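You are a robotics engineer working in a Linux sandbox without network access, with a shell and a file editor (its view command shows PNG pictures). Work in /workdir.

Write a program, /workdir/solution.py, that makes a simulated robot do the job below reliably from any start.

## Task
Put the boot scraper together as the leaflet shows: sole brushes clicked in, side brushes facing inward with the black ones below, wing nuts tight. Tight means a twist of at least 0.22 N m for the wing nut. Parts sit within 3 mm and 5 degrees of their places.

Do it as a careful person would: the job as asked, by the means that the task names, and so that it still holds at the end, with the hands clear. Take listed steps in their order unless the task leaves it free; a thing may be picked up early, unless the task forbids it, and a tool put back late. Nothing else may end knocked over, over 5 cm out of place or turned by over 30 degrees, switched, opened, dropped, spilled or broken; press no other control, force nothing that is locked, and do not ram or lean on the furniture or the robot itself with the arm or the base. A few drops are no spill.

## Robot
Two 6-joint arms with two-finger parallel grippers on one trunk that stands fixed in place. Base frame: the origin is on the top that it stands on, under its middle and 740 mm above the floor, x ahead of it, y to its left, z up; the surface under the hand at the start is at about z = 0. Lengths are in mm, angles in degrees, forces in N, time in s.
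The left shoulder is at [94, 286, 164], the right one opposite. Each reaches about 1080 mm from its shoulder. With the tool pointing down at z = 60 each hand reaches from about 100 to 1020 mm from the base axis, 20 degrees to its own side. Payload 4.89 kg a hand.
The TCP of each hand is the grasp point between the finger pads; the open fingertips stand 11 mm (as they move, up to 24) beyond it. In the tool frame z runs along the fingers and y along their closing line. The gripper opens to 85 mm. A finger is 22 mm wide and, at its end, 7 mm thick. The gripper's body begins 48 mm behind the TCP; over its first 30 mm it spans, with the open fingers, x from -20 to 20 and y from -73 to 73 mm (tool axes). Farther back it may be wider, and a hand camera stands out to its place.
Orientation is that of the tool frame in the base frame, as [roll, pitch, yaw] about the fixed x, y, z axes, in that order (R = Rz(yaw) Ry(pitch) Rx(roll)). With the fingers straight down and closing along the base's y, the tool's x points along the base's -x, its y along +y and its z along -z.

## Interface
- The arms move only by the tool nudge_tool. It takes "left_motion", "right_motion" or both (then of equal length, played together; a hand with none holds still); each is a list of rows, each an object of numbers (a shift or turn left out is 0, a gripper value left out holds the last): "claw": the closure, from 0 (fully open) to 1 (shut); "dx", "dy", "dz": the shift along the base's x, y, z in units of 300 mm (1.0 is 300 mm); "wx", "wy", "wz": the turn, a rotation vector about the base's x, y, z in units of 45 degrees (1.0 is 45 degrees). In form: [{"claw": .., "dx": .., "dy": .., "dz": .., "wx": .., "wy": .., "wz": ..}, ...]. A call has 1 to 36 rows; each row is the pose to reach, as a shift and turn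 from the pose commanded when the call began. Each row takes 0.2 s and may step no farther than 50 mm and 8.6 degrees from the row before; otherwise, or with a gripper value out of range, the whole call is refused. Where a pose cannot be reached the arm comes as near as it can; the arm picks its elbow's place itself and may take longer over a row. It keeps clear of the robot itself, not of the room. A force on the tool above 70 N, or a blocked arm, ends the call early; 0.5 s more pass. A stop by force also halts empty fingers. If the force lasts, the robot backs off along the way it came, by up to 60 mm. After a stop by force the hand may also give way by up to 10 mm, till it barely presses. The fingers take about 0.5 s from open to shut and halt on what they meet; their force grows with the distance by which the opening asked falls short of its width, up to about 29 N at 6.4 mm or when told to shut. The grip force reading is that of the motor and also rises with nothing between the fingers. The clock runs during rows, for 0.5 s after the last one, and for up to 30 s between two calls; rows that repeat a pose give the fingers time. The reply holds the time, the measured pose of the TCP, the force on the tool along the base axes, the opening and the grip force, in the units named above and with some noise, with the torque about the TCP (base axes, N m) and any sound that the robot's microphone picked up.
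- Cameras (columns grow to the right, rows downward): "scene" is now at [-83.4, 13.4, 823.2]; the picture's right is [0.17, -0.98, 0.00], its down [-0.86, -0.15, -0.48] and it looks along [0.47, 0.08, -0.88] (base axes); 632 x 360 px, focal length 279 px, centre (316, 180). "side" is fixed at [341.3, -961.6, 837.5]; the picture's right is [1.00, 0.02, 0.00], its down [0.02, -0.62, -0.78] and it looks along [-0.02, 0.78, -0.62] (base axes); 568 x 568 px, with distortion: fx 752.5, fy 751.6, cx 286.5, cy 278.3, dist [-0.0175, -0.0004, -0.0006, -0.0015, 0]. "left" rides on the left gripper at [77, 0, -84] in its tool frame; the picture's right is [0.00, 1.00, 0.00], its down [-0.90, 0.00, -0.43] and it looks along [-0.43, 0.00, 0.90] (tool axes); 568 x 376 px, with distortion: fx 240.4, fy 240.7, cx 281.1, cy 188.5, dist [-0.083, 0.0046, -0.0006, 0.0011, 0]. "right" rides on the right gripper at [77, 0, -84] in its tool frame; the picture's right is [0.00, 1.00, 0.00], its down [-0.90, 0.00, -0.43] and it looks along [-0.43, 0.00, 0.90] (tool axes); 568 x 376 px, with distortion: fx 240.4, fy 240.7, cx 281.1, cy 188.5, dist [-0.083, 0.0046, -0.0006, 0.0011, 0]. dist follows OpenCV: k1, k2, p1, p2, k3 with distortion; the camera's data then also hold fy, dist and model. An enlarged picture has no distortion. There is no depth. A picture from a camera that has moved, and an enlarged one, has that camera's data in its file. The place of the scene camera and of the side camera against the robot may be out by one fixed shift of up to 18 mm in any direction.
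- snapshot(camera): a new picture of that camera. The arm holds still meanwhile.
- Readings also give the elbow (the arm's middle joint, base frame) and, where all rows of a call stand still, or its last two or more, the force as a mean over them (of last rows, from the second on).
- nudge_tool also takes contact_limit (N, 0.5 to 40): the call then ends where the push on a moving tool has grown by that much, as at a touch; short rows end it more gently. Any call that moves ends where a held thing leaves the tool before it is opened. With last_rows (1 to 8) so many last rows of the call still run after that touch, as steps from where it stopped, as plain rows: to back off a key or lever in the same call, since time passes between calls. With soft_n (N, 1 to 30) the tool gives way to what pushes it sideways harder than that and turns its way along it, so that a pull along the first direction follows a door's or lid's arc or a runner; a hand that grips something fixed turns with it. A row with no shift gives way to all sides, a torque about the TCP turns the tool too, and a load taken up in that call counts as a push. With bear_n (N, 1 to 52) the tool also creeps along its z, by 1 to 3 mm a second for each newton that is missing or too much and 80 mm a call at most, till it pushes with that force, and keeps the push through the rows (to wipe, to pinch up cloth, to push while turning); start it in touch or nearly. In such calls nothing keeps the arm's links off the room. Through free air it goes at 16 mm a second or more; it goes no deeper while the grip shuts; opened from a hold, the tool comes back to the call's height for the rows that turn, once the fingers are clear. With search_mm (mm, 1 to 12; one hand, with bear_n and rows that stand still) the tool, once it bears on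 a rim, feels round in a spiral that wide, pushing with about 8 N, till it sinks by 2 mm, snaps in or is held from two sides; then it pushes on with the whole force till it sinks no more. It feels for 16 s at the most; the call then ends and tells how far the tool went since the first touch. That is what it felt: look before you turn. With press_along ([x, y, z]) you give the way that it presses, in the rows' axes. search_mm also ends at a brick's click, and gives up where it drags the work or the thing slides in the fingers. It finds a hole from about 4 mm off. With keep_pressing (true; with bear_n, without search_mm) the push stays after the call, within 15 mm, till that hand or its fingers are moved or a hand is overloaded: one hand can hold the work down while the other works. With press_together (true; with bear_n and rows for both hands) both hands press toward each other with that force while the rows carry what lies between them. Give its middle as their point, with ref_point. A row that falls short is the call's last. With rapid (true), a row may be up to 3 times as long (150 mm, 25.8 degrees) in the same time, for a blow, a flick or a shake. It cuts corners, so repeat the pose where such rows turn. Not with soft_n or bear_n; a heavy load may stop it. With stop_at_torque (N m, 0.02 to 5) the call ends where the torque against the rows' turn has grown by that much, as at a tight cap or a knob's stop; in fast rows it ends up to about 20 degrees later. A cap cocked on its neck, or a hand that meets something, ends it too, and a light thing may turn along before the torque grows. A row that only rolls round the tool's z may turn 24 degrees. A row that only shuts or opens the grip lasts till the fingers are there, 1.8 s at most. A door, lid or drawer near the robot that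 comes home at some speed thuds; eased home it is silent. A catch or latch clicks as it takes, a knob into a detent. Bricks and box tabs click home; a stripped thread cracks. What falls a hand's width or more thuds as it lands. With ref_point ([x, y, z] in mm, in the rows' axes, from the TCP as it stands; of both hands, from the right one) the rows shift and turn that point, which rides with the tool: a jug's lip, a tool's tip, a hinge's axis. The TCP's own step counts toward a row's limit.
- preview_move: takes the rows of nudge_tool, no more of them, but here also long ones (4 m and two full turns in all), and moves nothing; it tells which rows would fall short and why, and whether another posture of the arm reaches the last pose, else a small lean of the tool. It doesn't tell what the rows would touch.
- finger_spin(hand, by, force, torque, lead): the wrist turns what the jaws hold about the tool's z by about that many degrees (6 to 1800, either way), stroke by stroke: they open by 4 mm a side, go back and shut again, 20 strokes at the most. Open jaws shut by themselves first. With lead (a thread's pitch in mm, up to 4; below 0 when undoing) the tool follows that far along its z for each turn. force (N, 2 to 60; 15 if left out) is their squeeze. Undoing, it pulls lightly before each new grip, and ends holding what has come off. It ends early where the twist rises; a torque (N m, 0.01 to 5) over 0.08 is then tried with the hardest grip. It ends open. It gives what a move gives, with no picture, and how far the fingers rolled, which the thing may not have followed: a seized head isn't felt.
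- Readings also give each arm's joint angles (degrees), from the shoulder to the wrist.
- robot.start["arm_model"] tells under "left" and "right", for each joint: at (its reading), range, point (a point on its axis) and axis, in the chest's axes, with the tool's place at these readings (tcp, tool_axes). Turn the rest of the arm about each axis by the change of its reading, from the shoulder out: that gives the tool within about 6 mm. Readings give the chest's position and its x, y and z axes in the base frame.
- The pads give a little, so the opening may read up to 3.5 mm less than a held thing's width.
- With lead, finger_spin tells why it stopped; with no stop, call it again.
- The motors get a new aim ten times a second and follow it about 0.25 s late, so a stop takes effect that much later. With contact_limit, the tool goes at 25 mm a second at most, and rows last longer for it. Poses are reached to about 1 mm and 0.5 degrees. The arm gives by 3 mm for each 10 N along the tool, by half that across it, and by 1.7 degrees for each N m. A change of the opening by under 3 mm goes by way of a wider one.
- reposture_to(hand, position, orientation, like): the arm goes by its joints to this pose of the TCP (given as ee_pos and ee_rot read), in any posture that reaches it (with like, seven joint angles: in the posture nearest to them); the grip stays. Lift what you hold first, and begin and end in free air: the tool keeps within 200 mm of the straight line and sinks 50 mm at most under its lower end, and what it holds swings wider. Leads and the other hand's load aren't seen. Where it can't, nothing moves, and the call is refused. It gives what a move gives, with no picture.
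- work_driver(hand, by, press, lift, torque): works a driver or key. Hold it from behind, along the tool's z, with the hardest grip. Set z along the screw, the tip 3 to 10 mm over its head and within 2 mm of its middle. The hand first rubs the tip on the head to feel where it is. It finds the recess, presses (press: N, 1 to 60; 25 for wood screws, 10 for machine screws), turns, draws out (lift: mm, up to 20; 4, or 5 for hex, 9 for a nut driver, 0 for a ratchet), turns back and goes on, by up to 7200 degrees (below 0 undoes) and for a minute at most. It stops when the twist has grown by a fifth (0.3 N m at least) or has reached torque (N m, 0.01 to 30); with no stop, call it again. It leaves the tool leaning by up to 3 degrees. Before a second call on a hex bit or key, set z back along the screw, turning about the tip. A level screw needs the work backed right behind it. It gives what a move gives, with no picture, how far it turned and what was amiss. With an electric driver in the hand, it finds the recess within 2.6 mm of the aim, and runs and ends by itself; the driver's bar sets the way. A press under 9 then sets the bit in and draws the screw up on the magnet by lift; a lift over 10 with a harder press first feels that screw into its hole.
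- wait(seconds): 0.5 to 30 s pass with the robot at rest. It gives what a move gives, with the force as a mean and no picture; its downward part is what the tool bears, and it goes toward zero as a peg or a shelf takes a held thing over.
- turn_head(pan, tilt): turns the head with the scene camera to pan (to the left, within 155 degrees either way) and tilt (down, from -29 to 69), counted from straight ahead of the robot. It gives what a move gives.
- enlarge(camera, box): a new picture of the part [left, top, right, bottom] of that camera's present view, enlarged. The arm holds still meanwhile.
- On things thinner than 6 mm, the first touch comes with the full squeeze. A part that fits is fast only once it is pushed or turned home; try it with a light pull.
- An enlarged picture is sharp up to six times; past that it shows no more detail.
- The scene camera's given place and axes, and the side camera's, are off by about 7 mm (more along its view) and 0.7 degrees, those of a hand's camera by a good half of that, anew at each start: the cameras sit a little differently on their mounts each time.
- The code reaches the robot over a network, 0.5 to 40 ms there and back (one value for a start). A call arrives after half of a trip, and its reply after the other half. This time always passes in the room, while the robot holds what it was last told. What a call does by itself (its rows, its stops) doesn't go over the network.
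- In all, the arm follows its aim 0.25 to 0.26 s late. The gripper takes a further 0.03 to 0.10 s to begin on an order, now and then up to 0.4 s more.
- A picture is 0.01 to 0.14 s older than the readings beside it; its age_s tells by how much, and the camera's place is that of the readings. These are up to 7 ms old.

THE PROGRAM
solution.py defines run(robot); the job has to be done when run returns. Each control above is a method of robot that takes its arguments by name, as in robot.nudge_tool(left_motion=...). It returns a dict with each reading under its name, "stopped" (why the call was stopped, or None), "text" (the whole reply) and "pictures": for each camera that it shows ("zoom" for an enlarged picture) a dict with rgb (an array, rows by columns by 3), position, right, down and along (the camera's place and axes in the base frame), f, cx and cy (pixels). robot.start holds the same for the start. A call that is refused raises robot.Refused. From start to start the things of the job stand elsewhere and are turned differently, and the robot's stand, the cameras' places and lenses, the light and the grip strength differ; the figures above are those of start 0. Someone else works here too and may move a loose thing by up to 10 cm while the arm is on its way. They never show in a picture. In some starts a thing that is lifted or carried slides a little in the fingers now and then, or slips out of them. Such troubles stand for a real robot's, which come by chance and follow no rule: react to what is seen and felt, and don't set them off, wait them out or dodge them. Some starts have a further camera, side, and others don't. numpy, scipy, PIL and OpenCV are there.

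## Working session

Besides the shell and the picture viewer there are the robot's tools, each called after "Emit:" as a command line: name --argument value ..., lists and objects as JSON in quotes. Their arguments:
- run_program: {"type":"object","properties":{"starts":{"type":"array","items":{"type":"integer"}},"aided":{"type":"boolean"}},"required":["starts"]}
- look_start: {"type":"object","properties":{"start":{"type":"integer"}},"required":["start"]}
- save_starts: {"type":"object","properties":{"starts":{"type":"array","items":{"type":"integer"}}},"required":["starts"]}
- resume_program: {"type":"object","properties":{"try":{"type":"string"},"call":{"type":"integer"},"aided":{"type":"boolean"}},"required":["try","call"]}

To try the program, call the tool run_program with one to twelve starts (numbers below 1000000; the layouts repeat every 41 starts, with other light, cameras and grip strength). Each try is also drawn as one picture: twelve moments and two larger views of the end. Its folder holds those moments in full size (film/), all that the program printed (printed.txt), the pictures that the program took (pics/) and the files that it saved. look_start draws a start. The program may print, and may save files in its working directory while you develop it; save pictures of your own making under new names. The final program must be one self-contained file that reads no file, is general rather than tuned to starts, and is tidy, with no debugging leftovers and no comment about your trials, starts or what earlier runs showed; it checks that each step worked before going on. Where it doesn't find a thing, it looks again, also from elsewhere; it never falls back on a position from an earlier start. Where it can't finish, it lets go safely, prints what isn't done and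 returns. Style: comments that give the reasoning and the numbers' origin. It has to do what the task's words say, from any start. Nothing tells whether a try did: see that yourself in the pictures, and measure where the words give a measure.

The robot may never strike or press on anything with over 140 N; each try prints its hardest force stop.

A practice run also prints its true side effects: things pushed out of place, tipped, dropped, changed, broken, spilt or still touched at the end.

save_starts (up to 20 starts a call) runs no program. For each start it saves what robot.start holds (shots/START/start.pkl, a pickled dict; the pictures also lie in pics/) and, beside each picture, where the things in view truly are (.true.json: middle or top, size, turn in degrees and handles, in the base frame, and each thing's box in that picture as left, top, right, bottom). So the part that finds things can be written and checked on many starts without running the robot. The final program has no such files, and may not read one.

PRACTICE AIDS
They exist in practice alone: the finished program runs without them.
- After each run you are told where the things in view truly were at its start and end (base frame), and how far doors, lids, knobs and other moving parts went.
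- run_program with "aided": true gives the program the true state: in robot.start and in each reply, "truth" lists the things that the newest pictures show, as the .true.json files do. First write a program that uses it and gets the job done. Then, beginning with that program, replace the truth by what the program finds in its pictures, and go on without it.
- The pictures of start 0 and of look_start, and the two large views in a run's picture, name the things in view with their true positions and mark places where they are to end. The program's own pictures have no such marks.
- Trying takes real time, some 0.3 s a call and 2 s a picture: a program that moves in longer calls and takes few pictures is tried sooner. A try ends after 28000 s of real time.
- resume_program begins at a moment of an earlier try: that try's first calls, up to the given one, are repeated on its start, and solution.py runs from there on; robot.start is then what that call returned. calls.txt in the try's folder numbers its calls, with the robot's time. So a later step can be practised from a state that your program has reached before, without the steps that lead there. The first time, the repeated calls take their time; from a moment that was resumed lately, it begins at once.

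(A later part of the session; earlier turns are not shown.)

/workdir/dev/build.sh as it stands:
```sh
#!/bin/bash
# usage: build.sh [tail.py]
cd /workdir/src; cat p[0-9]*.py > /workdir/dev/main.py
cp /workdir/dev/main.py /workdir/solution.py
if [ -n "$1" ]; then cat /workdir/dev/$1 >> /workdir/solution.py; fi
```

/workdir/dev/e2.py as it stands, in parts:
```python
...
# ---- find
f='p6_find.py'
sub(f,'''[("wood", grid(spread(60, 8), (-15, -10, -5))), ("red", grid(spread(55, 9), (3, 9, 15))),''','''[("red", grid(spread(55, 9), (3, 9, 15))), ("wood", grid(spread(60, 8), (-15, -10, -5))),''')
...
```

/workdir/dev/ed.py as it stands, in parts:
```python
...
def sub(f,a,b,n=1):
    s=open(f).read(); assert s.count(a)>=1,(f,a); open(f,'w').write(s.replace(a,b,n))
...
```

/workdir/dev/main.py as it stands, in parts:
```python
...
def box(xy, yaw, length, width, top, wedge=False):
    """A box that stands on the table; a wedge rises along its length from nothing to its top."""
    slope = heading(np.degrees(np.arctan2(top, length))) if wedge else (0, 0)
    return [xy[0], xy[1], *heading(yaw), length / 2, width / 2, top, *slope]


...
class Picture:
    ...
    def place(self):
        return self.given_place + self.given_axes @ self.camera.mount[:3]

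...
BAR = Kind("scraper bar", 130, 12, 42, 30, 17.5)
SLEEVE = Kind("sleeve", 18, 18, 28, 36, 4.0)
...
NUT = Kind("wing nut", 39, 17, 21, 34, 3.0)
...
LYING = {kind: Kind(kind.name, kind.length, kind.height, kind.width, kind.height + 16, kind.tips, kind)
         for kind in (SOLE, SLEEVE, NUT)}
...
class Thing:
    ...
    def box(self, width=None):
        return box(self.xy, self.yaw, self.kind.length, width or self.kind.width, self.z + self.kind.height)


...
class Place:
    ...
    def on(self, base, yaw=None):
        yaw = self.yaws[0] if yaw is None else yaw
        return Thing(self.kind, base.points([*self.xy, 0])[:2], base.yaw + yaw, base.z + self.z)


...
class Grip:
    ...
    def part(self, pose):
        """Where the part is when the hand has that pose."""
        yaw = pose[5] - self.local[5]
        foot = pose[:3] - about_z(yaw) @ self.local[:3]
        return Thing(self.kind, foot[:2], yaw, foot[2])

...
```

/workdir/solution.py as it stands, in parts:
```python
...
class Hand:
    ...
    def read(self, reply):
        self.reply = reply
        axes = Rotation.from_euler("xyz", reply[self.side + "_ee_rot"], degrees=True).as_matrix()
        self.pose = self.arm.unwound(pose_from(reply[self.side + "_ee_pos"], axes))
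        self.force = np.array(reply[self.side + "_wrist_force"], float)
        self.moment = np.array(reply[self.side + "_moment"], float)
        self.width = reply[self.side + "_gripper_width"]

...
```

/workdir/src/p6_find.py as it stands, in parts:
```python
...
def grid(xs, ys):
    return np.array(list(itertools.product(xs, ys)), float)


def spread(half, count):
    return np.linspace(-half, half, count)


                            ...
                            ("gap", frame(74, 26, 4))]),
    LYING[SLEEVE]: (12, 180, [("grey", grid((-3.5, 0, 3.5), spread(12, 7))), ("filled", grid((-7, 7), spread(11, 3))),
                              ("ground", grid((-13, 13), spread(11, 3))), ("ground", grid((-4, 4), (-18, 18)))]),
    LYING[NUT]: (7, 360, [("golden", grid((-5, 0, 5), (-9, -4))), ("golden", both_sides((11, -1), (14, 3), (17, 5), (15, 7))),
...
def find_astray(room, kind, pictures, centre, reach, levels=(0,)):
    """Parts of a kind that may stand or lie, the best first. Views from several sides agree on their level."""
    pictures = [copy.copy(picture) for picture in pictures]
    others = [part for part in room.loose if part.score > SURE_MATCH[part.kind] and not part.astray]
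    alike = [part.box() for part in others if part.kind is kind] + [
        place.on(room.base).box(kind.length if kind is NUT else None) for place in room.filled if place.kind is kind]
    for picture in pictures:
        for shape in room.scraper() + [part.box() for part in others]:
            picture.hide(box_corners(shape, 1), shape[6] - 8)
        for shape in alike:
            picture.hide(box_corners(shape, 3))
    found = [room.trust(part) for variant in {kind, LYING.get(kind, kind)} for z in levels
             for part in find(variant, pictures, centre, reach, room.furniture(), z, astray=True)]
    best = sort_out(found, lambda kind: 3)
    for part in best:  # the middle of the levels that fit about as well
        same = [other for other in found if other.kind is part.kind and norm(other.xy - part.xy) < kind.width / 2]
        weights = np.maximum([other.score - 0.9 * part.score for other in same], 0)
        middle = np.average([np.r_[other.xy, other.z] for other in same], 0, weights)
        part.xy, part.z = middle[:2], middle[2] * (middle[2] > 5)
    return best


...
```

```bash
cd /workdir; cat src/p91_handle.py; cat dev/ed.py dev/util.py
```

```text
# ---------------------------------------------------------------- handling parts

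def pick_up(grip, part):
    hand, room = grip.hand, grip.hand.room
    hand.travel(at_height(grip.pose(part), TRAVEL_Z), grip.opening)
    if not part.astray:  # such a one has just been looked at
        if not hand.creep(grip.pose(part) + lift(LOOK_RISE)):
            hand.shunned.append(hand.pose)
            raise PartLost(f"something is in the way over the {part.kind.name}", part)
        seen = inspect(hand, part)
        room.exchange(part, seen)
        part = seen
    pose = grip.pose(part)
    if way_down_gap(hand, pose, grip.opening, room.boxes(without=part))[0] <= 0:
        raise Trouble(f"the {part.kind.name} needs another grip")
    askew = grip.askew or part.astray
    try:
        hand.settle(pose + lift(part.kind.height + 4), 1.0)
        if not part.astray:
            hand.settle(pose)
        elif not hand.creep(pose, 4):  # what it lies on is in the way; the tips go deeper as they shut
            hand.follow(hand.pose + lift(1 + fingertip(grip.width) - fingertip(grip.opening)))
        hand.hold(1, 0)
        if hand.width < 4 or (abs(hand.width - grip.width) > 4 and not askew):
            raise Trouble(f"the fingers did not close on the {part.kind.name}")
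    except Trouble as trouble:
        hand.shunned.append(pose)
        raise PartLost(str(trouble), part) from trouble
    room.exchange(part)
    # The pads centre the part and line it up; only its place along them is left to chance.
    along = (hand.pose - pose)[:2] @ heading(part.yaw + grip.local[5]) * heading(grip.local[5])
    hand.grip = replace(grip, local=grip.level + np.r_[along, hand.pose[2] - pose[2], 0, 0, 0], width=hand.width, askew=askew)
    if not (grip.local[3:5].any() or askew or part.kind is SOLE):  # a sole's shadow blurs its ends
        along, across, fit = seen_in_hand(hand)
        if fit > LEAST_FIT[part.kind]:
            hand.grip.shift(along)
            # What shows beside the middle between the pads is an error of the camera's place.
            hand.camera.mount[0] -= 0.5 * np.clip(across, -1, 1)
    hand.lift_out()
    if grip.righted:
        hand.grip = replace(grip.righted, width=hand.width)


def seen_in_hand(hand):
    """Where the carried part shows, against where it is taken to be: along, across, and the fit."""
    part = hand.grip.part(hand.pose)
    seen = measure(hand.zoom(part.corners(8)), part, OUTLINES[part.kind], (5, 3), TURN_REACH[part.kind])
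    return np.r_[(seen.xy - part.xy) @ about_z(hand.pose[5])[:2, :2], seen.score]


def put_down(hand, places=None):
    """Puts the carried part on the table, where it can be taken up well for one of the places."""
    room = hand.room
    for _ in range(3):
        spot = best_spot(hand.grip, places) or best_spot(hand.grip, None)
        if spot is None:
            break
        pose = hand.grip.pose(spot)
        hand.travel(at_height(pose, TRAVEL_Z))
        if hand.creep(pose + lift(15), 4):
            hand.follow([pose + lift(height) for height in np.arange(14, -40, -1.5)], contact_limit=3)
        if hand.pose[2] < pose[2] + (45 if hand.grip.askew else 14):  # one held askew may hang low
            hand.sink(pose[2] + 2, 5)
            room.loose.append(replace(spot, score=1.0, astray=hand.grip.askew))
            hand.let_go()
            hand.line(hand.aim - np.r_[20 * tool_axes(hand.aim)[:, 2], 0, 0, 0], step=3)  # a finger may be under it
            hand.rise()
            return
        room.clutter.append(spot.box())
        hand.grip = replace(hand.grip, askew=True)
        hand.rise()
    raise Trouble(f"there is no room to put the {hand.grip.kind.name} down")


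def set_aside(hands, parts, places=None):
    """Moves the part that is easiest to get at to a better spot. Tells if any could be got at."""
    picks = [(grip, part) for part in parts for hand in hands for grip in clear_grips(hand, part, upright=False)[:1]]
    if picks:
        grip, part = min(picks, key=lambda pick: pick[0].cost)
        pick_up(grip, part)
        put_down(grip.hand, places)
    return bool(picks)


def shove(hands, part):
    """Pushes a part with shut fingers to where a grip gets at it. Tells if there was such a way."""
    room = hands[0].room
    for hand, start, end, goal in shoves(hands, part):
        if hand.route(hand.aim, at_height(start, TRAVEL_Z)):
            hand.travel(at_height(start, TRAVEL_Z), 0)
            hand.shunned.append(start)
            if not hand.creep(start, 4):
                hand.follow(hand.pose + lift(2))
            hand.creep(at_height(end, hand.aim[2]), 8)
            room.exchange(part, replace(goal, xy=goal.xy + (hand.pose - end)[:2], astray=True))
            hand.line(hand.pose + 5 * (start - end) / stride(start - end))
            hand.rise()
            return True
    return False


def pull_base(hands):
    """Pulls the base by a stud, as little as will do, if the arms cannot work at all its places."""
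    room = hands[0].room
    base = room.base
    for distance, stud in itertools.product((20, 32, 45, 70, 100), STUDS):
        # A pull straight away from the middle does not turn the base.
        goal = replace(base, xy=base.points([*(distance * stud / norm(stud)), 0])[:2])
        if box_distance(goal.corners(), room.furniture() + room.clutter).min() > 3 and not out_of_reach(hands, goal, 8):
            break
    else:
        raise Trouble("there is no place for the base at which the arms can work")
    swept = [replace(base, xy=xy).box() for xy in np.linspace(base.xy, goal.xy, 4)]
    in_the_way = [part for part in room.loose if box_distance(on_table(part.spine()[:, :2]), swept).min() < part.kind.width / 2 + 5]
    if in_the_way:
        room.clutter += swept
        try:
            if not set_aside(hands, in_the_way):
                raise Trouble("a part that cannot be got at lies in the way of the base")
        finally:
            room.clutter = [shape for shape in room.clutter if shape not in swept]
        return

    # Half way up the stud the fingertips are above the soles, and the palm is above the stud's top.
    stack = [place.z + place.kind.height for place in room.filled if place.kind in (SLEEVE, BLACK, YELLOW)]
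    z = max([50] + stack) + 2 + fingertip(8)
    ways = [(min(way_down_gap(hand, hand.arm.unwound([make_pose(at.points([*stud, 0]), z, yaw) for at in (base, goal)]),
                              30, room.furniture())), hand, yaw) for hand in hands for yaw in ANY_YAW]
    # Best of all, a finger pushes the stud with its face.
    pull = (goal.xy - base.xy) / distance
    gap, hand, yaw = max(ways, key=lambda way: min(way[0], 20) - 8 * abs(pull @ heading(way[2])))
    if gap < GRIP_GAP:
        raise Trouble("the base cannot be got at")
    locate_base(hand, hand.arm.unwound(make_pose(base.points([*stud, 0]), TRAVEL_Z, yaw)))
    if norm(room.base.xy - base.xy) < 5:
        pose = hand.arm.unwound(make_pose(room.base.points([*stud, 0]), z, yaw))
        hand.travel(at_height(pose, TRAVEL_Z), 30)
        hand.settle(at_height(pose, STUD_TOP + 30), 1.0)
        hand.settle(pose)
        hand.hold(1, 0)
        start = hand.pose
        hand.line(start + np.r_[goal.xy - base.xy + 4 * pull, 2, 0, 0, 0], step=2)  # 25 N, under which the arm gives by 4
        hand.aim = hand.pose
        hand.hold(1, 30)
        room.base = replace(room.base, xy=room.base.xy + (hand.pose - start)[:2])
        hand.rise()
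        locate_base(hand, hand.aim)


# ---------------------------------------------------------------- fitting parts

# Height of a part's underside just before it meets the base: fences 19, slots 33, studs 100.4.
ENTRY = {SOLE: 23.0, BAR: 36.0, **dict.fromkeys((SLEEVE, BLACK, YELLOW, NUT), STUD_TOP + 3)}
# A part that shows farther than this from its place in the fingers is gripped anew. Sleeves find their way anyhow.
MOST_SLIDE = {SOLE: 4.0, BAR: 1.2, SLEEVE: 4.0, BLACK: 1.2, YELLOW: 1.2, NUT: 1.8}
PITCH = 1.25  # of the M8 studs
TIGHT = 0.38  # N m; 0.22 is asked, a reading strays by 0.05, and the thread bears 0.9


def line_up(hand, place, yaw):
    """Takes the carried part to just above its place, and returns the pose at which it is home."""
    room = hand.room
    locate_base(hand, at_height(hand.grip.pose(place.on(room.base, yaw)), TRAVEL_Z))
    home = hand.grip.pose(place.on(room.base, yaw))
    if way_down_gap(hand, home, place.kind.opening, room.furniture())[0] <= 0:
        raise Trouble("the base has moved out of this hand's reach")
    if stride(at_height(home, TRAVEL_Z) - hand.aim) > 10:
        hand.travel(at_height(home, TRAVEL_Z))
    entry = lift(ENTRY[place.kind] - place.z)
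    hand.settle(home + entry + lift(6), 1.0)
    along = seen_in_hand(hand)[0]
    if abs(along) > MOST_SLIDE[place.kind]:
        raise Trouble(f"the {place.kind.name} has slid in the fingers")
    if place.kind is SOLE:  # against the dark plate its end shows well, though by half a mm too short
        hand.grip.shift(along + 0.5)
        home = hand.grip.pose(place.on(room.base, yaw))
    hand.settle(home + entry)
    return home


def click_in(hand):
    """A sole brush snaps in under 8 N, or under 16 N if its ramps have to guide it."""
    room, before = hand.room, hand.room.heard
    for force in (2, 5, 10, 16):
        hand.hold(6, bear_n=force)
        heard = room.heard[len(before):]
        if force >= 10 and heard.rfind("snap") > heard.rfind("pop"):
            room.heard = before
            return True
    return False


def slide_in(hand, home):
    """Lowers a long part into its slots or over its studs. Where it catches, it is tried a little aside."""
    way = 1
    for attempt, shift in enumerate([(0, 0), (1, 0), (-1, 0), (0, 1), (0, -1), (2, 0), (-2, 0)]):
        if attempt:
            aside = about_z(home[5])[:2, :2] @ shift * 0.9 * way
            goal = np.r_[home[:2] + aside, hand.pose[2] + 2.5, home[3:]]
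            hand.follow(goal)
            hand.correct(goal)
        # 3 N on one end would turn it in the fingers; the last edge to catch on lies 20 below the first.
        past = max(home[2], home[2] + ENTRY[hand.grip.kind] - hand.grip.part(home).z - 28)
        if hand.sink(past, 2.2) < 3.5 and hand.sink(home[2], 4) < 3.5:
            return True
        if not attempt:  # away from the end that the moment shows to bear
            way = np.sign(hand.moment[:2] @ heading(home[5] + 90)) or 1
    return False


def thread_on(hand):
    """Lowers a sleeve until the gripper's body, 48 behind the TCP, is just over the stud."""
    end = STUD_TOP - 48 + 3
    for width in (2, 3, 4):
        if hand.sink(end, 5) < 2:
            return True
        hand.hold(2, bear_n=5, search_mm=width)
    return hand.sink(end, 5) < 2


def start_nut(hand):
    """Sets the nut on the stud's tip and gives it half a turn, which takes up the thread."""
    hand.hold(10, bear_n=2.5)
    nut = hand.grip.part(hand.pose)
    hand.follow([hand.grip.pose(replace(nut, yaw=nut.yaw - turn)) for turn in np.linspace(0, 178, 24)],
                bear_n=3, stop_at_torque=0.3)
    return hand.tug()


def tighten(hand, first):
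    """Turns the started nut down in strokes of half a turn, each from the pose first, until it is tight."""
    for stroke in range(1, 19):
        start = first - lift(stroke * PITCH / 2)
        hand.hold(1, 50)  # wider than the wings
        hand.roll(start[5] - hand.aim[5])
        hand.settle(start, 0.8)
        hand.hold(1, 0)
        if hand.width < NUT.width - 5:
            raise PartLost("the wing nut is not between the fingers", Thing(NUT, first[:2], 0))
        if hand.roll(-180, PITCH / 2, stop_at_torque=0.2):
            continue
        twists = [0]
        while hand.aim[5] > start[5] - 180:  # at rest the reading is a mean, and a true one
            hand.follow([hand.aim - [0, 0, 0, 0, 0, 5]] * 4)
            twists.append(hand.moment[2])
            if np.mean(twists[-2:]) > TIGHT:
                if stroke < 7:  # it has 6.5 mm to go, which is ten strokes
                    raise Trouble("the wing nut binds before it is down")
                return
    raise Trouble("the wing nut does not get tight")


def fit(hand, place, yaw):
    room, kind = hand.room, place.kind
    home = line_up(hand, place, yaw)
    entry = hand.aim
    if kind is SOLE:
        done = click_in(hand)
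    elif kind is NUT:
        done = start_nut(hand)
    else:
        done = thread_on(hand) if kind is SLEEVE else slide_in(hand, home)
    if not done:
        raise Trouble(f"the {kind.name} did not go home")
    if kind is NUT:
        nut = hand.grip.part(hand.pose)
        first = make_pose(nut.xy, STUD_TOP - 0.9 + hand.grip.local[2], entry[5])
        hand.grip = None
        tighten(hand, first)
        hand.hold(1, 50)
    else:
        hand.let_go()
    room.filled.append(place)
    hand.rise()


def press_on(hands, place):
    """Presses on the part at a place with the fingertips. Tells if it then has its height."""
    room, kind = hands[0].room, place.kind
    gap, hand, yaw = max(((gap, hand, yaw) for hand in hands for yaw, gap in fitting_gaps(hand, place, room.base).items()
                          if (yaw - place.yaws[0]) % 180 == 90 * (kind is SOLE) or kind is SLEEVE), key=lambda way: way[0])
    width = 11 if kind is SLEEVE else 0  # astride the stud
    middle = [0, -13.5 * (kind in (BLACK, YELLOW)), kind.height + fingertip(width)]  # between a side brush's holes

    def on_top():
        top = place.on(room.base).points(middle)
        return hand.arm.unwound(make_pose(top, top[2], room.base.yaw + yaw))

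    locate_base(hand, at_height(on_top(), TRAVEL_Z))
    hand.travel(at_height(on_top(), TRAVEL_Z), width)
    if hand.creep(at_height(on_top(), STUD_TOP + 55), 3):
        hand.correct(at_height(on_top(), STUD_TOP + 55), 1.0)
        hand.creep(on_top() + lift(8), 3)
    if hand.sink(on_top()[2] - 6, 4) < 12 and kind is SOLE:
        hand.hold(6, bear_n=18)
        hand.hold(3, bear_n=4)
    above = hand.pose[2] - on_top()[2]
    hand.rise()
    return abs(above) < (1.5 if kind is SOLE else 3)


def press_home(hands, part):
    """If a part has fallen onto an empty place of its own, presses it home. Tells if that worked."""
    room = hands[0].room
    for place in room.empty_places():
        turn = np.abs(wrap(room.base.yaw + np.array(place.yaws) - part.yaw)).min()
        if place.kind is part.kind is not NUT and norm(place.on(room.base).xy - part.xy) < 7 and turn < 8:
            if press_on(hands, place):
                room.exchange(part)
                room.filled.append(place)
                return True
    return False


def reseat_soles(hands):
    """Presses the sole brushes in again after one has been heard to pop out."""
    room = hands[0].room
    for place in [place for place in room.filled if place.kind is SOLE]:
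        if not press_on(hands, place):
            room.filled.remove(place)
            room.loose.append(replace(place.on(room.base), score=1.0, astray=True))
    room.heard = ""
import re,os
os.chdir('/workdir/src')
def sub(f,a,b,n=1):
    s=open(f).read(); assert s.count(a)>=1,(f,a); open(f,'w').write(s.replace(a,b,n))
def func(f,name,new):
    s=open(f).read()
    m=re.search(r'^def %s\(.*?\n(?=\n\n\S|\n*\Z)'%name,s,re.S|re.M); assert m,name
    open(f,'w').write(s[:m.start()]+new.lstrip('\n')+s[m.end():])
import numpy as np, cv2, pickle, json, glob, os
from scipy.spatial.transform import Rotation as Rot
def project(pic,P):
    P=np.atleast_2d(P)-pic['position']
    z=P@pic['along']; x=P@pic['right']/z; y=P@pic['down']/z
    bad=z<=0
    if 'dist' in pic and pic['dist'] is not None:
        k1,k2,p1,p2,k3=pic['dist']; r2=x*x+y*y; g=1+k1*r2+k2*r2*r2; bad|=r2>3.5
        x,y=x*g+2*p1*x*y+p2*(r2+2*x*x), y*g+p1*(r2+2*y*y)+2*p2*x*y
    o=np.c_[pic['f']*x+pic['cx'],pic.get('fy',pic['f'])*y+pic['cy']]; o[bad]=-1e4
    return o
def rays(pic,uv):
    uv=np.atleast_2d(np.array(uv,float))
    K=np.array([[pic['f'],0,pic['cx']],[0,pic.get('fy',pic['f']),pic['cy']],[0,0,1]])
    n=cv2.undistortPointsIter(uv[:,None],K,np.array(pic.get('dist',np.zeros(5)),float),None,None,(3,40,1e-9))[:,0]
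    return n[:,:1]*pic['right']+n[:,1:]*pic['down']+pic['along']
def onplane(pic,uv,z):
    d=rays(pic,uv); return pic['position']+d*((z-pic['position'][2])/d[:,2:])
def ortho(pic,x0,x1,y0,y1,res,z=0):
    xs=np.arange(x1,x0,-res); ys=np.arange(y1,y0,-res)
    X,Y=np.meshgrid(xs,ys,indexing='ij')
    uv=project(pic,np.c_[X.ravel(),Y.ravel(),np.full(X.size,z)]).reshape(*X.shape,2).astype(np.float32)
    return cv2.remap(pic['rgb'],uv[...,0],uv[...,1],cv2.INTER_LINEAR)
def loadpic(path):
    d=json.load(open(path[:-4]+'.json'))
    d={k:(np.array(v,float) if isinstance(v,list) else v) for k,v in d.items()}
    d['rgb']=cv2.imread(path)[:,:,::-1].copy(); return d
def start(s): return pickle.load(open(f'/workdir/shots/{s}/start.pkl','rb'))
def truth(s):
    T={}
    for f in glob.glob(f'/workdir/shots/{s}/pics/*.true.json'):
        for t in json.load(open(f))['things']: T[(t['name'],tuple(t['centre']))]=t
    return list(T.values())
def grid(ims,n,size=None):
    if size: ims=[cv2.resize(i,size,interpolation=cv2.INTER_AREA) for i in ims]
    ims=[np.dstack([i]*3) if i.ndim==2 else i for i in ims]
    while len(ims)%n: ims.append(np.zeros_like(ims[0]))
    return np.vstack([np.hstack(ims[i:i+n]) for i in range(0,len(ims),n)])
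def save(name,im): cv2.imwrite('/workdir/v/'+name+'.png',im[:,:,::-1] if im.ndim==3 else im)
def unpack(d,cams):
    import main as M
    p=M.Picture.__new__(M.Picture)
    p.rgb=cv2.imdecode(d['img'],1); p.camera=cams[d['side']]
    p.given_place,p.given_axes,p.focal,p.centre,p.distortion=d['place'],d['axes'],d['focal'],d['centre'],d['dist']
    p.hidden=np.unpackbits(d['hidden'])[:p.rgb.shape[0]*p.rgb.shape[1]].reshape(p.rgb.shape[:2])*255
    p.meta=d; return p
NAMES={'sole brush':'SOLE','scraper bar':'BAR','spacer sleeve':'SLEEVE','stiff side brush':'BLACK','soft side brush':'YELLOW','wing nut':'NUT','scraper base':'BASE'}
def thing_of(t):
    import main as M
    k=getattr(M,NAMES[t['name']])
    return M.Thing(k,np.array(t['centre'][:2],float),t['yaw']-(90 if k in (M.SOLE,M.BLACK,M.YELLOW) else 0),t['foot_top_z'][0])
def load(path):
    import main as M
    D=pickle.load(open(path,'rb')); cams={'left':M.Camera(),'right':M.Camera()}
    P=[unpack(d,cams) for d in D['pics']]
    for p in P:
        if p.meta['tag']=='first': M.learn_table_tint(p)
    things=[]
    for t in D['truth']:
        t=thing_of(t)
        if not any(o.kind is t.kind and np.linalg.norm(o.xy-t.xy)<10 for o in things): things.append(t)
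    return P,things,cams
def world(s):
    import main as M
    d=pickle.load(open('/workdir/dev/rooms.pkl','rb'))[s]; room=M.Room(); room.corner,room.fixtures,room.clutter=d['corner'],d['fixtures'],d['clutter']
    K={k.name:k for k in list(M.KIT)+[M.BASE]}; T=[M.Thing(K[n],xy,yaw) for n,xy,yaw in d['things']]
    room.base=[t for t in T if t.kind is M.BASE][0]; room.loose=[t for t in T if t.kind is not M.BASE]
    class R: pass
    R.start=start(s); R.start.setdefault('text','')
    L,Rr=M.Hand(R,'left',room),M.Hand(R,'right',room); L.other,Rr.other=Rr,L
    return room,(L,Rr)
def run_pics(run):
    import main as M
    K=kinds(); out=[]
    for d in pickle.load(open(f'/workdir/runs/{run}/data.pkl','rb')):
        cam=M.Camera(); cam.mount=d['mount']; cam.table_tint=d['tint']; p=unpack(d,{d['side']:cam})
        for key in('base','held','arg'):
            v=d.get(key); setattr(p,key,M.Thing(K[v[0]],v[1],v[2],v[3]) if isinstance(v,tuple) else v)
        p.tag,p.n,p.pose=d['tag'],d['n'],d['pose']; out.append(p)
    return out
def drawn(p,thing=None,outline=None,text=''):
    import main as M
    im=p.rgb.copy(); im[p.hidden>0]=im[p.hidden>0]*.7+[0,0,40]
    if thing is not None:
        for u in p.project(thing.points((outline or M.OUTLINES[thing.kind]).edges[:,:3])): cv2.circle(im,tuple(np.round(u).astype(int)),1,(255,0,0),-1)
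    cv2.putText(im,'%d %s'%(p.n,text),(5,20),0,.7,(255,255,0),2); return im
def replay_room(run,s):
    import main as M
    P=run_pics(run); room,H=world(s); L=[p for p in P if p.tag=='look_down'][:16]
    last={p.meta['side']:p.camera.mount for p in P}
    for p in L: p.camera.mount=last[p.meta['side']]
    views=[(L[i].arg,L[i:i+2]) for i in range(0,len(L),2)]
    room.base=[p for p in P if p.tag=='inspect'][0].base; room.loose=[]; room.clutter=[]
    plan=M.map_table(room,views)
    for v in views: M.note_parts(room,*v)
    room.clutter=M.clutter(plan,room.boxes())
    return room,H
def restore(run,i,s,name='states'):
    import main as M, itertools
    d=pickle.load(open(f'/workdir/runs/{run}/{name}.pkl','rb'))[i]
    K=kinds()
    room=M.Room(); room.corner,room.fixtures,room.clutter=d['corner'],d['fixtures'],d['clutter']
    T=lambda v:M.Thing(K[v[0]],*v[1:])
    room.base=T(d['base']); room.loose=[T(v) for v in d['loose']]; A=list(itertools.chain(*M.STEPS)); room.filled=[A[i] for i in d['filled']]; room.foreign=d.get('foreign',room.foreign)
    class R: pass
    R.start=start(s); R.start.setdefault('text','')
    L,Rr=M.Hand(R,'left',room),M.Hand(R,'right',room); L.other,Rr.other=Rr,L
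    for h,v in zip((L,Rr),d['hands']): h.pose,h.aim,h.shunned=v['pose'],v['aim'],v['shunned']
    return room,(L,Rr),d

def kinds():
    import main as M
    K={k.name:k for k in list(M.KIT)+[M.BASE]}; K.update({'L.'+k.name:k for k in M.LYING.values()}); return K
```

```bash
cd /workdir; cat dev/tail_log.py dev/drop_hooks.py dev/tr.sh; cat dev/t30.py dev/t31.py
```

```text
import pickle, time, traceback
np.set_printoptions(precision=1,suppress=True,linewidth=200)
OUT=open('log.txt','w',buffering=1); CALLS=open('all.txt','w',buffering=1)
NAMES={'sole brush':SOLE,'scraper bar':BAR,'spacer sleeve':SLEEVE,'stiff side brush':BLACK,'soft side brush':YELLOW,'wing nut':NUT,'scraper base':BASE}
G=dict(n=0,t=0,truth=[],pics=[],tag='',real=time.time())
_print=print
def print(*a):
    if 'trying again' not in a[0]: _print(*a)
def say(*a):
    s='%4d %5.0f '%(G['n'],G['t'])+' '.join(('%.2f'%x if isinstance(x,(float,np.floating)) else str(x)) for x in a); _print(s,file=OUT); _print(s,file=CALLS)
class Spy:
    def __init__(s,robot): s.r=robot; s.start=robot.start; s.Refused=robot.Refused
    def __getattr__(s,n):
        def f(**k):
            r=getattr(s.r,n)(**k); G['n']+=1; G['t']=r.get('time_s',G['t'])
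            if n in('snapshot','enlarge'): G['truth']=r.get('truth',[])
            if n=='nudge_tool':
                side='left' if 'left_motion' in k else 'right'; rows=k[side+'_motion']
                heard=[l for l in r['text'].splitlines() if l.startswith('heard')]
                _print('   %d %.1f %s r%d'%(G['n'],G['t'],side[0],len(rows)),{a:b for a,b in k.items() if 'motion' not in a} or '',r[side+'_ee_pos'],r[side+'_ee_rot'],'F',r[side+'_wrist_force'],'M',r[side+'_moment'],'w',r[side+'_gripper_width'],(r['stopped'] or '')[:110],heard or '',file=CALLS)
                if heard or (r['stopped'] and not re.search('torque grew|as much as was asked',r['stopped'])): say('   !',heard,r['stopped'])
                if 'search_mm' in k: say('   search:',[l for l in r['text'].splitlines() if not re.match('(left|right|time|chest|head)',l)])
            return r
        return f
import re
def true(kind,xy):
    c=[t for t in G['truth'] if NAMES.get(t['name']) is kind.standing]
    if not c: return None
    t=min(c,key=lambda t:norm(np.array(t['centre'])-xy))
    return np.array(t['centre'],float),t['yaw']-(90 if kind.standing in (SOLE,BLACK,YELLOW) else 0),t.get('tilt',0)
def off(thing,yaw):
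    t=true(thing.kind,thing.points([0,0,thing.kind.height/2]))
    if t is None: return ''
    return 'true-est %s dz %.1f yaw %.1f tilt %s'%((t[0][:2]-thing.xy)@about_z(yaw)[:2,:2],t[0][2]-thing.z-(50 if thing.kind is BASE else thing.kind.height/2),0 if thing.kind is SLEEVE else wrap(t[1]-thing.yaw,180),t[2])
def pack(p,hand,tag,**k):
    return dict(tag=tag,n=G['n'],side=hand.side,pose=hand.pose,width=hand.width,img=cv2.imencode('.jpg',p.rgb,[cv2.IMWRITE_JPEG_QUALITY,97,cv2.IMWRITE_JPEG_SAMPLING_FACTOR,cv2.IMWRITE_JPEG_SAMPLING_FACTOR_444])[1],hidden=np.packbits(p.hidden),
      place=p.given_place,axes=p.given_axes,focal=p.focal,centre=p.centre,dist=p.distortion,mount=hand.camera.mount,tint=hand.camera.table_tint,truth=G['truth'],**k)
def nm(k): return ('L.' if k.tipped_from else '')+k.name
def flat(t): return None if t is None else (nm(t.kind),t.xy,t.yaw,t.z)
def brief(p): return '%s%s (%.0f %.0f z%.0f y%.0f) %.2f'%('*'*p.astray,nm(p.kind)[:8],*p.xy,p.z,p.yaw,p.score)
def _pic(name):
    old=getattr(Hand,name)
    def new(self,*a):
        p=old(self,*a); G['pics'].append(pack(p,self,G['tag'],how=name,base=flat(self.room.base),held=flat(self.grip and self.grip.part(self.pose)),arg=G.get('arg'),filled=len(self.room.filled))); return p
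    setattr(Hand,name,new)
_pic('zoom'); _pic('snapshot')
def hook(name,before=None,after=None):
    old=globals()[name]
    def new(*a,**k):
        tag=G['tag']; G['tag']=name
        if before: before(*a,**k)
        try: r=old(*a,**k)
        except Trouble as e:
            if not getattr(e,'said',0): say('TROUBLE in',name,':',e); e.said=1
            raise
        finally: G['tag']=tag
        if after: after(r,*a,**k)
        return r
    globals()[name]=new
hook('calibrate',after=lambda r,h:say('calibrate',r,h[0].room.base.xy,h[0].room.base.yaw,h[0].room.base.z,off(h[0].room.base,0)))
hook('survey',after=lambda r,h:say('survey',h[0].room.corner,len(h[0].room.clutter),[(p.kind.name[:4],*np.round(p.xy).astype(int).tolist(),round(float(p.score),2)) for p in h[0].room.loose if p.score<SURE_MATCH[p.kind]],len(h[0].room.loose)))
hook('look_down',before=lambda h,xy:G.update(arg=xy))
hook('search',before=lambda h,k,n=None:say('search',k.name,n),after=lambda r,h,k,n=None:say('  known',[brief(p) for p in h[0].room.loose if p.kind.standing is k]))
hook('locate_base',before=lambda h,o:G.update(b=h.room.base),after=lambda r,h,o:say('  base',h.room.base.xy-G['b'].xy,h.room.base.yaw-G['b'].yaw,off(h.room.base,0)))
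hook('inspect',before=lambda h,p,**k:G.update(arg=flat(p)),after=lambda r,h,p,**k:say('  inspect',r.xy-p.xy,r.yaw-p.yaw,off(r,h.pose[5])))
hook('seen_in_hand',after=lambda r,h:say('  in hand',np.array2string(r,precision=2),'w',h.width,off(h.grip.part(h.pose),h.pose[5])))
hook('pick_up',before=lambda g,p:say('PICK',g.hand.side,brief(p),'local',g.local,'open',g.opening,'cost',g.cost))
hook('put_down',after=lambda r,h,p=None:say('PUT',brief(h.room.loose[-1])))
hook('pull_base',before=lambda h:say('PULL',h[0].room.base.xy),after=lambda r,h:say('  pulled',h[0].room.base.xy))
G['states']=[]
def state(H):
    r=H[0].room
    return dict(n=G['n'],corner=r.corner,fixtures=r.fixtures,clutter=list(r.clutter),base=flat(r.base),loose=[flat(p)+(p.score,p.astray) for p in r.loose],foreign=r.foreign,filled=[[i for i,q in enumerate(itertools.chain(*STEPS)) if q==p][0] for p in r.filled],
        hands=[dict(pose=h.pose,aim=h.aim,shunned=list(h.shunned),grip=h.grip and (h.grip.kind.name,h.grip.local,h.grip.opening,h.grip.width)) for h in H])
class Enough(Exception): pass
def count(*a):
    G['troubles']=G.get('troubles',0)+1
    if a: G['states'].append(state(a[0]))
    if G['troubles']>LIMIT: raise Enough()
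hook('line_up'); hook('recover',before=count); hook('advance',before=lambda *a: G['t']>MAXT and (G.update(troubles=99),count()))
hook('slide_in',after=lambda r,h,home:say('  slide',r,h.pose[2]-home[2],'calls',G['n']-G['n0'],'xy',(h.pose-home)[:2]@about_z(home[5])[:2,:2]),before=lambda *a:G.update(n0=G['n']))
hook('thread_on',after=lambda r,h:say('  thread',r,h.pose[2],'calls',G['n']-G['n0']),before=lambda *a:G.update(n0=G['n']))
LIMIT=6; MAXT=2000
hook('click_in',after=lambda r,h:say('  click',r,h.grip.part(h.pose).z-13))
hook('start_nut',after=lambda r,h:say('  start nut',r,h.grip.part(h.pose).z))
hook('tighten',after=lambda r,h,f:say('  tight',(f[2]-h.pose[2])/.625,h.moment[2]))
hook('look_closely',before=lambda h,p:(G.update(arg=flat(p)),say('CLOSE',brief(p))),after=None)
hook('press_home',after=lambda r,h,p:r and say('PRESSED',brief(p)))
hook('look_round',before=lambda h,k,xy,reach:G.update(arg=np.r_[xy,reach,list(KIT).index(k)],rounds=G.get('rounds',[])+[state(h)]),after=lambda r,h,k,xy,reach:say('  round',xy,reach,[brief(p)+' '+off(p,p.yaw) for p in r[:2]]))
hook('shove',after=lambda r,h,p:say('SHOVE',r,brief(p)))
hook('press_on',after=lambda r,h,p:say('  press',r,p.kind.name,p.xy))
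hook('fit',after=lambda r,h,p,y:say('FITTED',p.kind.name,p.xy))
_run=run
def run(robot):
    try: _run(Spy(robot))
    except Enough: say('ENOUGH'); _print('dev limit')
    except BaseException:
        say(traceback.format_exc()); raise
    finally:
        say('END cpu',time.process_time(),'real',time.time()-G['real'],'pics',len(G['pics'])); pickle.dump(G['pics'],open('data.pkl','wb')); pickle.dump(G['states'],open('states.pkl','wb')); pickle.dump(G.get('rounds',[]),open('rounds.pkl','wb'))

LIMIT=45; MAXT=3300; SEED=1
DONE=set()
def mode_of(hand):
    if 'rng' not in G:
        G['rng']=rng=np.random.default_rng(SEED+int(abs(hand.first_pose[:3]).sum()*10+abs(hand.other.first_pose[:3]).sum()*10))
        M={SOLE:'NABBC',BAR:'NNABBC',SLEEVE:'NNABBC',BLACK:'NNNBBC',YELLOW:'NNNBBC',NUT:'NNABBBC'}
        G['modes']={(k,i+1):str(rng.choice(list(M[k]))) for k in KIT for i in range(KIT[k])}
    key=hand.grip.kind,hand.room.missing(hand.grip.kind)
    return G['modes'].pop(key,None)
def let_fall(hand,why):
    grip=hand.grip; hand.grip=None
    say('DROP',why,grip.kind.name,hand.pose)
    hand.hold(3,hand.width+8); hand.hold(3,0); hand.grip=grip
    hand.check_grip()
_line_up=line_up
def line_up(hand,place,yaw):
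    mode=mode_of(hand); k=place.kind
    if mode=='A':
        for t in (35,-35,25,-25):
            p=hand.aim+np.r_[0,0,0,t*heading(hand.aim[5]),0]
            if hand.room_left(np.linspace(hand.aim,p,8)).min()>10: break
        else: p=hand.aim
        back=hand.aim; hand.line(p); 
        try: let_fall(hand,'A')
        finally: hand.line(back)
    if mode=='B':
        over=at_height(hand.grip.pose(place.on(hand.room.base,yaw)),TRAVEL_Z)
        for i in range(20):
            p=over+np.r_[G['rng'].normal(0,40,2),0,0,0,G['rng'].normal(0,15)]
            if hand.room_left(p)[0]>MARGIN: break
        else: p=over
        hand.travel(p); let_fall(hand,'B')
    home=_line_up(hand,place,yaw)
    if mode=='C':
        hand.line(hand.aim+lift(G['rng'].uniform(5,40)),step=8); let_fall(hand,'C')
    return home
def tighten(hand,first):
    hand.hold(1,50)
#!/bin/bash
# tr.sh RUN [from] [to]: the log without routine lines
awk -v a=${2:-0} -v b=${3:-99999} '$1>=a && $1<=b' /workdir/runs/$1/log.txt | grep -v -E "  base \[|  in hand|  inspect|  click True|  slide True|  thread True|  start nut True|  tight|heard: snap|calibrate|local .* cost .*xx" | sed -E 's/ +/ /g; s/ local .*open/ o/; s/TROUBLE in/T/; s/true-est/t-e/; s/A force.*//' | awk '!/PICK/ || /\*/ || 1' | cut -c1-${W:-150}
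from util import *; import main as M, time
np.set_printoptions(precision=0,suppress=True,linewidth=200)
# smoke test of find_astray on single views of the last run
for s,n,k in ((4,248,M.SLEEVE),(4,282,M.SLEEVE),(4,233,M.SLEEVE),(0,114,M.SOLE),(0,231,M.BAR),(0,1094,M.NUT)):
    P=run_pics('022_start%d'%s); p=[p for p in P if p.tag=='look_closely' and p.n<=n][-1]
    S=pickle.load(open('/workdir/runs/022_start%d/states.pkl'%s,'rb')); i=max(j for j,d in enumerate(S) if d['n']<=n)
    room,H,d=restore('022_start%d'%s,i,s); t0=time.time()
    f=M.find_astray(room,k,[p],p.arg.xy,45,range(0,103,6))
    print(s,n,k.name,[(bool(x.kind.tipped_from),x.xy,round(x.z),round(x.score,2)) for x in f],'%.1fs'%(time.time()-t0))
from util import *; import main as M, time
np.set_printoptions(precision=2,suppress=True,linewidth=200)
ims=[]
for s,n in ((4,248),(4,282),(6,250)):
    P=run_pics('022_start%d'%s); p=[p for p in P if p.tag=='look_closely' and p.n<=n][-1]
    t=min([t for t in p.meta['truth'] if 'sleeve' in t['name']],key=lambda t:M.norm(t['centre'][:2]-p.arg.xy)); c=np.array(t['centre'][:2])
    plan=M.Plan([p],c-25,c+25,12,.25); S=M.surfaces(plan)
    rgb=p.sample(M.on_table(plan.xy)+12*M.UP).astype(np.uint8)
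    ims+=[rgb,(np.clip((plan.tint[...,1]-plan.tint[...,0])*4,0,1)*255).astype(np.uint8),(S['grey']*255).astype(np.uint8),(S['filled']*255).astype(np.uint8),(np.clip(plan.tint[...,2]*.5+.6,0,1)*255).astype(np.uint8)]
    print(t['yaw'],[ (x.xy-c,x.yaw,x.score) for x in M.find(M.LYING[M.SLEEVE],[p],c,20,[M.box((0,0),0,1,1,1)],0,True)])
save('a',grid(ims,5))
```

```bash
cd /workdir/dev; cat > e3.py <<'EOF'
from ed import *
sub('p6_find.py','''    LYING[SLEEVE]: (12, 180, [("grey", grid((-3.5, 0, 3.5), spread(12, 7))), ("filled", grid((-7, 7), spread(11, 3))),
                              ("ground", grid((-13, 13), spread(11, 3))), ("ground", grid((-4, 4), (-18, 18)))]),''',
'''    # The flanks of a lying sleeve mirror the table, which leaves a grey stripe 12 wide.
    LYING[SLEEVE]: (14, 180, [("grey", grid((-3.5, 0, 3.5), spread(12, 7))), ("ground", grid((-12, 12), spread(11, 3))),
                              ("ground", grid((-3, 3), (-17, 17)))]),''')
sub('p6_find.py','''    alike = [part.box() for part in others if part.kind is kind] + [
        place.on(room.base).box(kind.length if kind is NUT else None) for place in room.filled if place.kind is kind]
''','''    twins = (kind, BAR) if kind is SLEEVE else (kind,)  # the bar's end looks like a lying sleeve
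    alike = [part.box() for part in others if part.kind in twins] + [
        place.on(room.base).box(NUT.length if kind is NUT else None) for place in room.filled if place.kind in twins]
''')
EOF
python3 e3.py; ./build.sh; python3 t30.py; python3 t31.py
```

```text
4 248 sleeve [(True, array([433.,  59.]), 14, 0.99)] 1.3s
4 282 sleeve [(True, array([432.,  59.]), 12, 1.0)] 1.0s
4 233 sleeve [(True, array([290., 178.]), 78, 0.37)] 0.7s
0 114 sole brush [(False, array([284., 118.]), 8, 0.91)] 1.4s
0 231 scraper bar [(False, array([184., 124.]), 9, 0.93)] 1.2s
0 1094 wing nut [(True, array([189., 267.]), 6, 1.0)] 1.1s
-4.0 [(array([1.94, 0.51]), np.float64(-4.060558103296145), 0.9996729493141174)]
-4.0 [(array([ 1.1 , -0.41]), np.float64(-4.778549732995497), 0.998083233833313)]
-126.0 [(array([ 0.38, -0.36]), np.float64(57.94798657084457), 1.0)]
```

```bash
cd /workdir/dev; sed -i 's/SEED=1/SEED=2/' drop_hooks.py; cat tail_log.py drop_hooks.py > tail_rescue.py; ./build.sh tail_rescue.py; python3 -c "import ast;ast.parse(open('/workdir/solution.py').read())"; ls /workdir/shots; nproc
```

```text
0
1
10
100
101
11
12
13
14
15
16
17
18
19
2
3
4
41
42
43
44
45
46
47
48
49
5
50
51
52
53
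54
55
56
57
58
59
6
60
7
8
82
83
84
85
86
87
88
89
9
90
91
92
93
94
95
96
97
98
99
2
```

Emit:
run_program --starts '[41,42,44,45,46,47,48,49,50,52,53,54]' --aided true

```text
start 41: the simulator could not run this start; take another

start 42: the program ran to its end; ended at 1859 s after 1091 calls; force stops 0; side effects: none; picture: runs/023_start42/film.png
truly, at the start (base frame, mm): scraper base middle [279.0, 276.0, 50.0], turned -95.0 degrees; scraper bar middle [475.0, 301.0, 21.0], turned -64.0 degrees; stiff side brush middle [328.0, 457.0, 13.0], turned -85.0 degrees; soft side brush middle [327.0, 545.0, 13.0], turned -83.0 degrees; stiff side brush middle [265.0, 24.0, 13.0], turned 89.0 degrees; soft side brush middle [316.0, 104.0, 13.0], turned 90.0 degrees; spacer sleeve middle [497.0, 422.0, 14.0], turned -148.0 degrees; spacer sleeve middle [346.0, 667.0, 14.0], turned 152.0 degrees; spacer sleeve middle [517.0, -100.0, 14.0], turned -175.0 degrees; spacer sleeve middle [460.0, 70.0, 14.0], turned -38.0 degrees; sole brush middle [144.0, 613.0, 18.0], turned -33.0 degrees; sole brush middle [302.0, -57.0, 18.0], turned -86.0 degrees; wing nut middle [474.0, 471.0, 10.0], turned -33.0 degrees; wing nut middle [498.0, 552.0, 10.0], turned 26.0 degrees; wing nut middle [405.0, 6.0, 10.0], turned -101.0 degrees; wing nut middle [419.0, -54.0, 10.0], turned 145.0 degrees
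truly, at the end (base frame, mm): scraper base middle [298.0, 237.0, 50.0], turned -95.0 degrees; scraper bar middle [217.0, 243.0, 34.0], turned -95.0 degrees; stiff side brush middle [328.0, 457.0, 13.0], turned -85.0 degrees; soft side brush middle [327.0, 545.0, 13.0], turned -83.0 degrees; stiff side brush middle [265.0, 24.0, 13.0], turned 89.0 degrees; soft side brush middle [121.0, 132.0, 13.0], turned 180.0 degrees; spacer sleeve middle [497.0, 422.0, 14.0], turned -148.0 degrees; spacer sleeve middle [346.0, 667.0, 14.0], turned 152.0 degrees; spacer sleeve middle [371.0, 325.0, 27.0], turned -176.0 degrees; spacer sleeve middle [255.0, 144.0, 27.0], turned -9.0 degrees; sole brush middle [321.0, 266.0, 31.0], turned -95.0 degrees; sole brush middle [315.0, 204.0, 31.0], turned 85.0 degrees; wing nut middle [474.0, 471.0, 10.0], turned -33.0 degrees; wing nut middle [498.0, 552.0, 10.0], turned 26.0 degrees; wing nut middle [405.0, 6.0, 10.0], turned -101.0 degrees; wing nut middle [419.0, -54.0, 10.0], turned 145.0 degrees
Stopped: too many tries for the sleeve. Not fitted: sleeve, sleeve, sleeve, black side brush, black side brush, yellow side brush, yellow side brush, wing nut, wing nut, wing nut, wing nut.

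start 44: the simulator could not run this start; take another

start 45: the simulator could not run this start; take another

start 46: the simulator could not run this start; take another

start 47: the simulator could not run this start; take another

start 48: the simulator could not run this start; take another

start 49: the simulator could not run this start; take another

start 50: the simulator could not run this start; take another

start 52: the simulator could not run this start; take another

start 53: the simulator could not run this start; take another

start 54: the program ran to its end; ended at 1943 s after 1323 calls; force stops 0; side effects: none; picture: runs/023_start54/film.png
truly, at the start (base frame, mm): scraper base middle [287.0, 76.0, 50.0], turned -94.0 degrees; scraper bar middle [470.0, 81.0, 21.0], turned -93.0 degrees; stiff side brush middle [276.0, 255.0, 13.0], turned -92.0 degrees; soft side brush middle [271.0, 345.0, 13.0], turned -94.0 degrees; stiff side brush middle [297.0, -177.0, 13.0], turned 92.0 degrees; soft side brush middle [288.0, -99.0, 13.0], turned 91.0 degrees; spacer sleeve middle [485.0, 458.0, 14.0], turned 64.0 degrees; spacer sleeve middle [526.0, 334.0, 14.0], turned 125.0 degrees; spacer sleeve middle [520.0, -227.0, 14.0], turned 60.0 degrees; spacer sleeve middle [439.0, -144.0, 14.0], turned 161.0 degrees; sole brush middle [325.0, 416.0, 18.0], turned -90.0 degrees; sole brush middle [254.0, -273.0, 18.0], turned -77.0 degrees; wing nut middle [649.0, 354.0, 10.0], turned 161.0 degrees; wing nut middle [377.0, 486.0, 10.0], turned 154.0 degrees; wing nut middle [394.0, -263.0, 10.0], turned -96.0 degrees; wing nut middle [448.0, -206.0, 10.0], turned 56.0 degrees
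truly, at the end (base frame, mm): scraper base middle [287.0, 76.0, 50.0], turned -94.0 degrees; scraper bar middle [470.0, 81.0, 21.0], turned -93.0 degrees; stiff side brush middle [276.0, 255.0, 13.0], turned -92.0 degrees; soft side brush middle [271.0, 345.0, 13.0], turned -94.0 degrees; stiff side brush middle [297.0, -177.0, 13.0], turned 92.0 degrees; soft side brush middle [288.0, -99.0, 13.0], turned 91.0 degrees; spacer sleeve middle [485.0, 458.0, 14.0], turned 64.0 degrees; spacer sleeve middle [526.0, 334.0, 14.0], turned 125.0 degrees; spacer sleeve middle [520.0, -227.0, 14.0], turned 60.0 degrees; spacer sleeve middle [439.0, -144.0, 14.0], turned 161.0 degrees; sole brush middle [325.0, 416.0, 18.0], turned -90.0 degrees; sole brush middle [265.0, -348.0, 27.0], turned 105.0 degrees; wing nut middle [649.0, 354.0, 10.0], turned 161.0 degrees; wing nut middle [377.0, 486.0, 10.0], turned 154.0 degrees; wing nut middle [394.0, -263.0, 10.0], turned -96.0 degrees; wing nut middle [448.0, -206.0, 10.0], turned 56.0 degrees
Stopped: too many tries for the sole brush. Not fitted: sole brush, sole brush, scraper bar, sleeve, sleeve, sleeve, sleeve, black side brush, black side brush, yellow side brush, yellow side brush, wing nut, wing nut, wing nut, wing nut.
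```

```bash
cd /workdir/runs; ls -d 023*; for d in 023*; do echo $d; ls $d | tr '\n' ' '; echo; tail -n 2 $d/log.txt 2>/dev/null | cut -c1-200; done; df -h /workdir /tmp | cat; du -sh /workdir/runs; free -m
```

```text
023_start41
023_start42
023_start44
023_start45
023_start46
023_start47
023_start48
023_start49
023_start50
023_start52
023_start53
023_start54
023_start41
all.txt log.txt pics printed.txt solution.py 
1265  2411 TROUBLE in advance : no wing nut can be got at
1265  2411 search wing nut [220.2  62.7]
023_start42
all.txt calls.txt data.pkl film film.png log.txt pics printed.txt rounds.pkl solution.py states.pkl 
1088  1852 TROUBLE in pick_up : what the fingers hold does not come up like a sleeve
1091  1859 END cpu 375.41 real 2964.53 pics 377
023_start44
all.txt log.txt pics printed.txt solution.py 
1319  2285 search scraper bar [ 464.4 -115.1]
1327  2294   round [ 464.4 -115.1] 120 []
023_start45
all.txt log.txt pics printed.txt solution.py 
1292  2222   round [ 313.7 -244.1] 120 []
1301  2240   round [323.9 280.6] 170 []
023_start46
all.txt log.txt pics printed.txt solution.py 
1320  2287 TROUBLE in look_closely : the scraper bar is not where it seemed to be
1320  2287 search scraper bar [ 311.5 -245.2]
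023_start47
all.txt log.txt pics printed.txt solution.py 
1463  2635 search black side brush None
1471  2646   round [295.9  68.6] 170 []
023_start48
all.txt log.txt pics printed.txt solution.py 
1319  2510 TROUBLE in advance : no wing nut can be got at
1319  2510 search wing nut [334.6   0.3]
023_start49
all.txt log.txt pics printed.txt solution.py 
1232  2296   known ['wing nut (537 457 z0 y5) 1.00', 'wing nut (629 -213 z0 y84) 0.99', '*wing nut (367 59 z75 y95) 0.73']
1232  2296 CLOSE *wing nut (367 59 z75 y95) 0.73
023_start50
all.txt log.txt pics printed.txt solution.py 
1391  2453 SHOVE False *wing nut (206 120 z12 y13) 0.93
1391  2453 TROUBLE in advance : no wing nut can be got at
023_start52
all.txt log.txt pics printed.txt solution.py 
1386  2589 CLOSE *wing nut (375 79 z96 y81) 0.74
1394  2607   round [374.6  79.1] 45 ['*wing nut (348 65 z76 y149) 0.64 true-est [  90.3 -132.7] dz 22.6 yaw -26.2 tilt 0']
023_start53
all.txt log.txt pics printed.txt solution.py 
1349  2287   round [ 364.6 -241.6] 120 []
1359  2309   round [310.8 261.6] 170 []
023_start54
all.txt calls.txt data.pkl film film.png log.txt pics printed.txt rounds.pkl solution.py states.pkl 
1322  1939 TROUBLE in look_closely : the sole brush is not where it seemed to be
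1323  1943 END cpu 591.27 real 3913.73 pics 738
Filesystem      Size  Used Avail Use% Mounted on
/dev/vda        252G  7.6G   74G  10% /
/dev/vda        252G  7.6G   74G  10% /
5.7G	/workdir/runs
               total        used        free      shared  buff/cache   available
Mem:            3987         413        2701          13        1152        3573
Swap:              0           0           0
```

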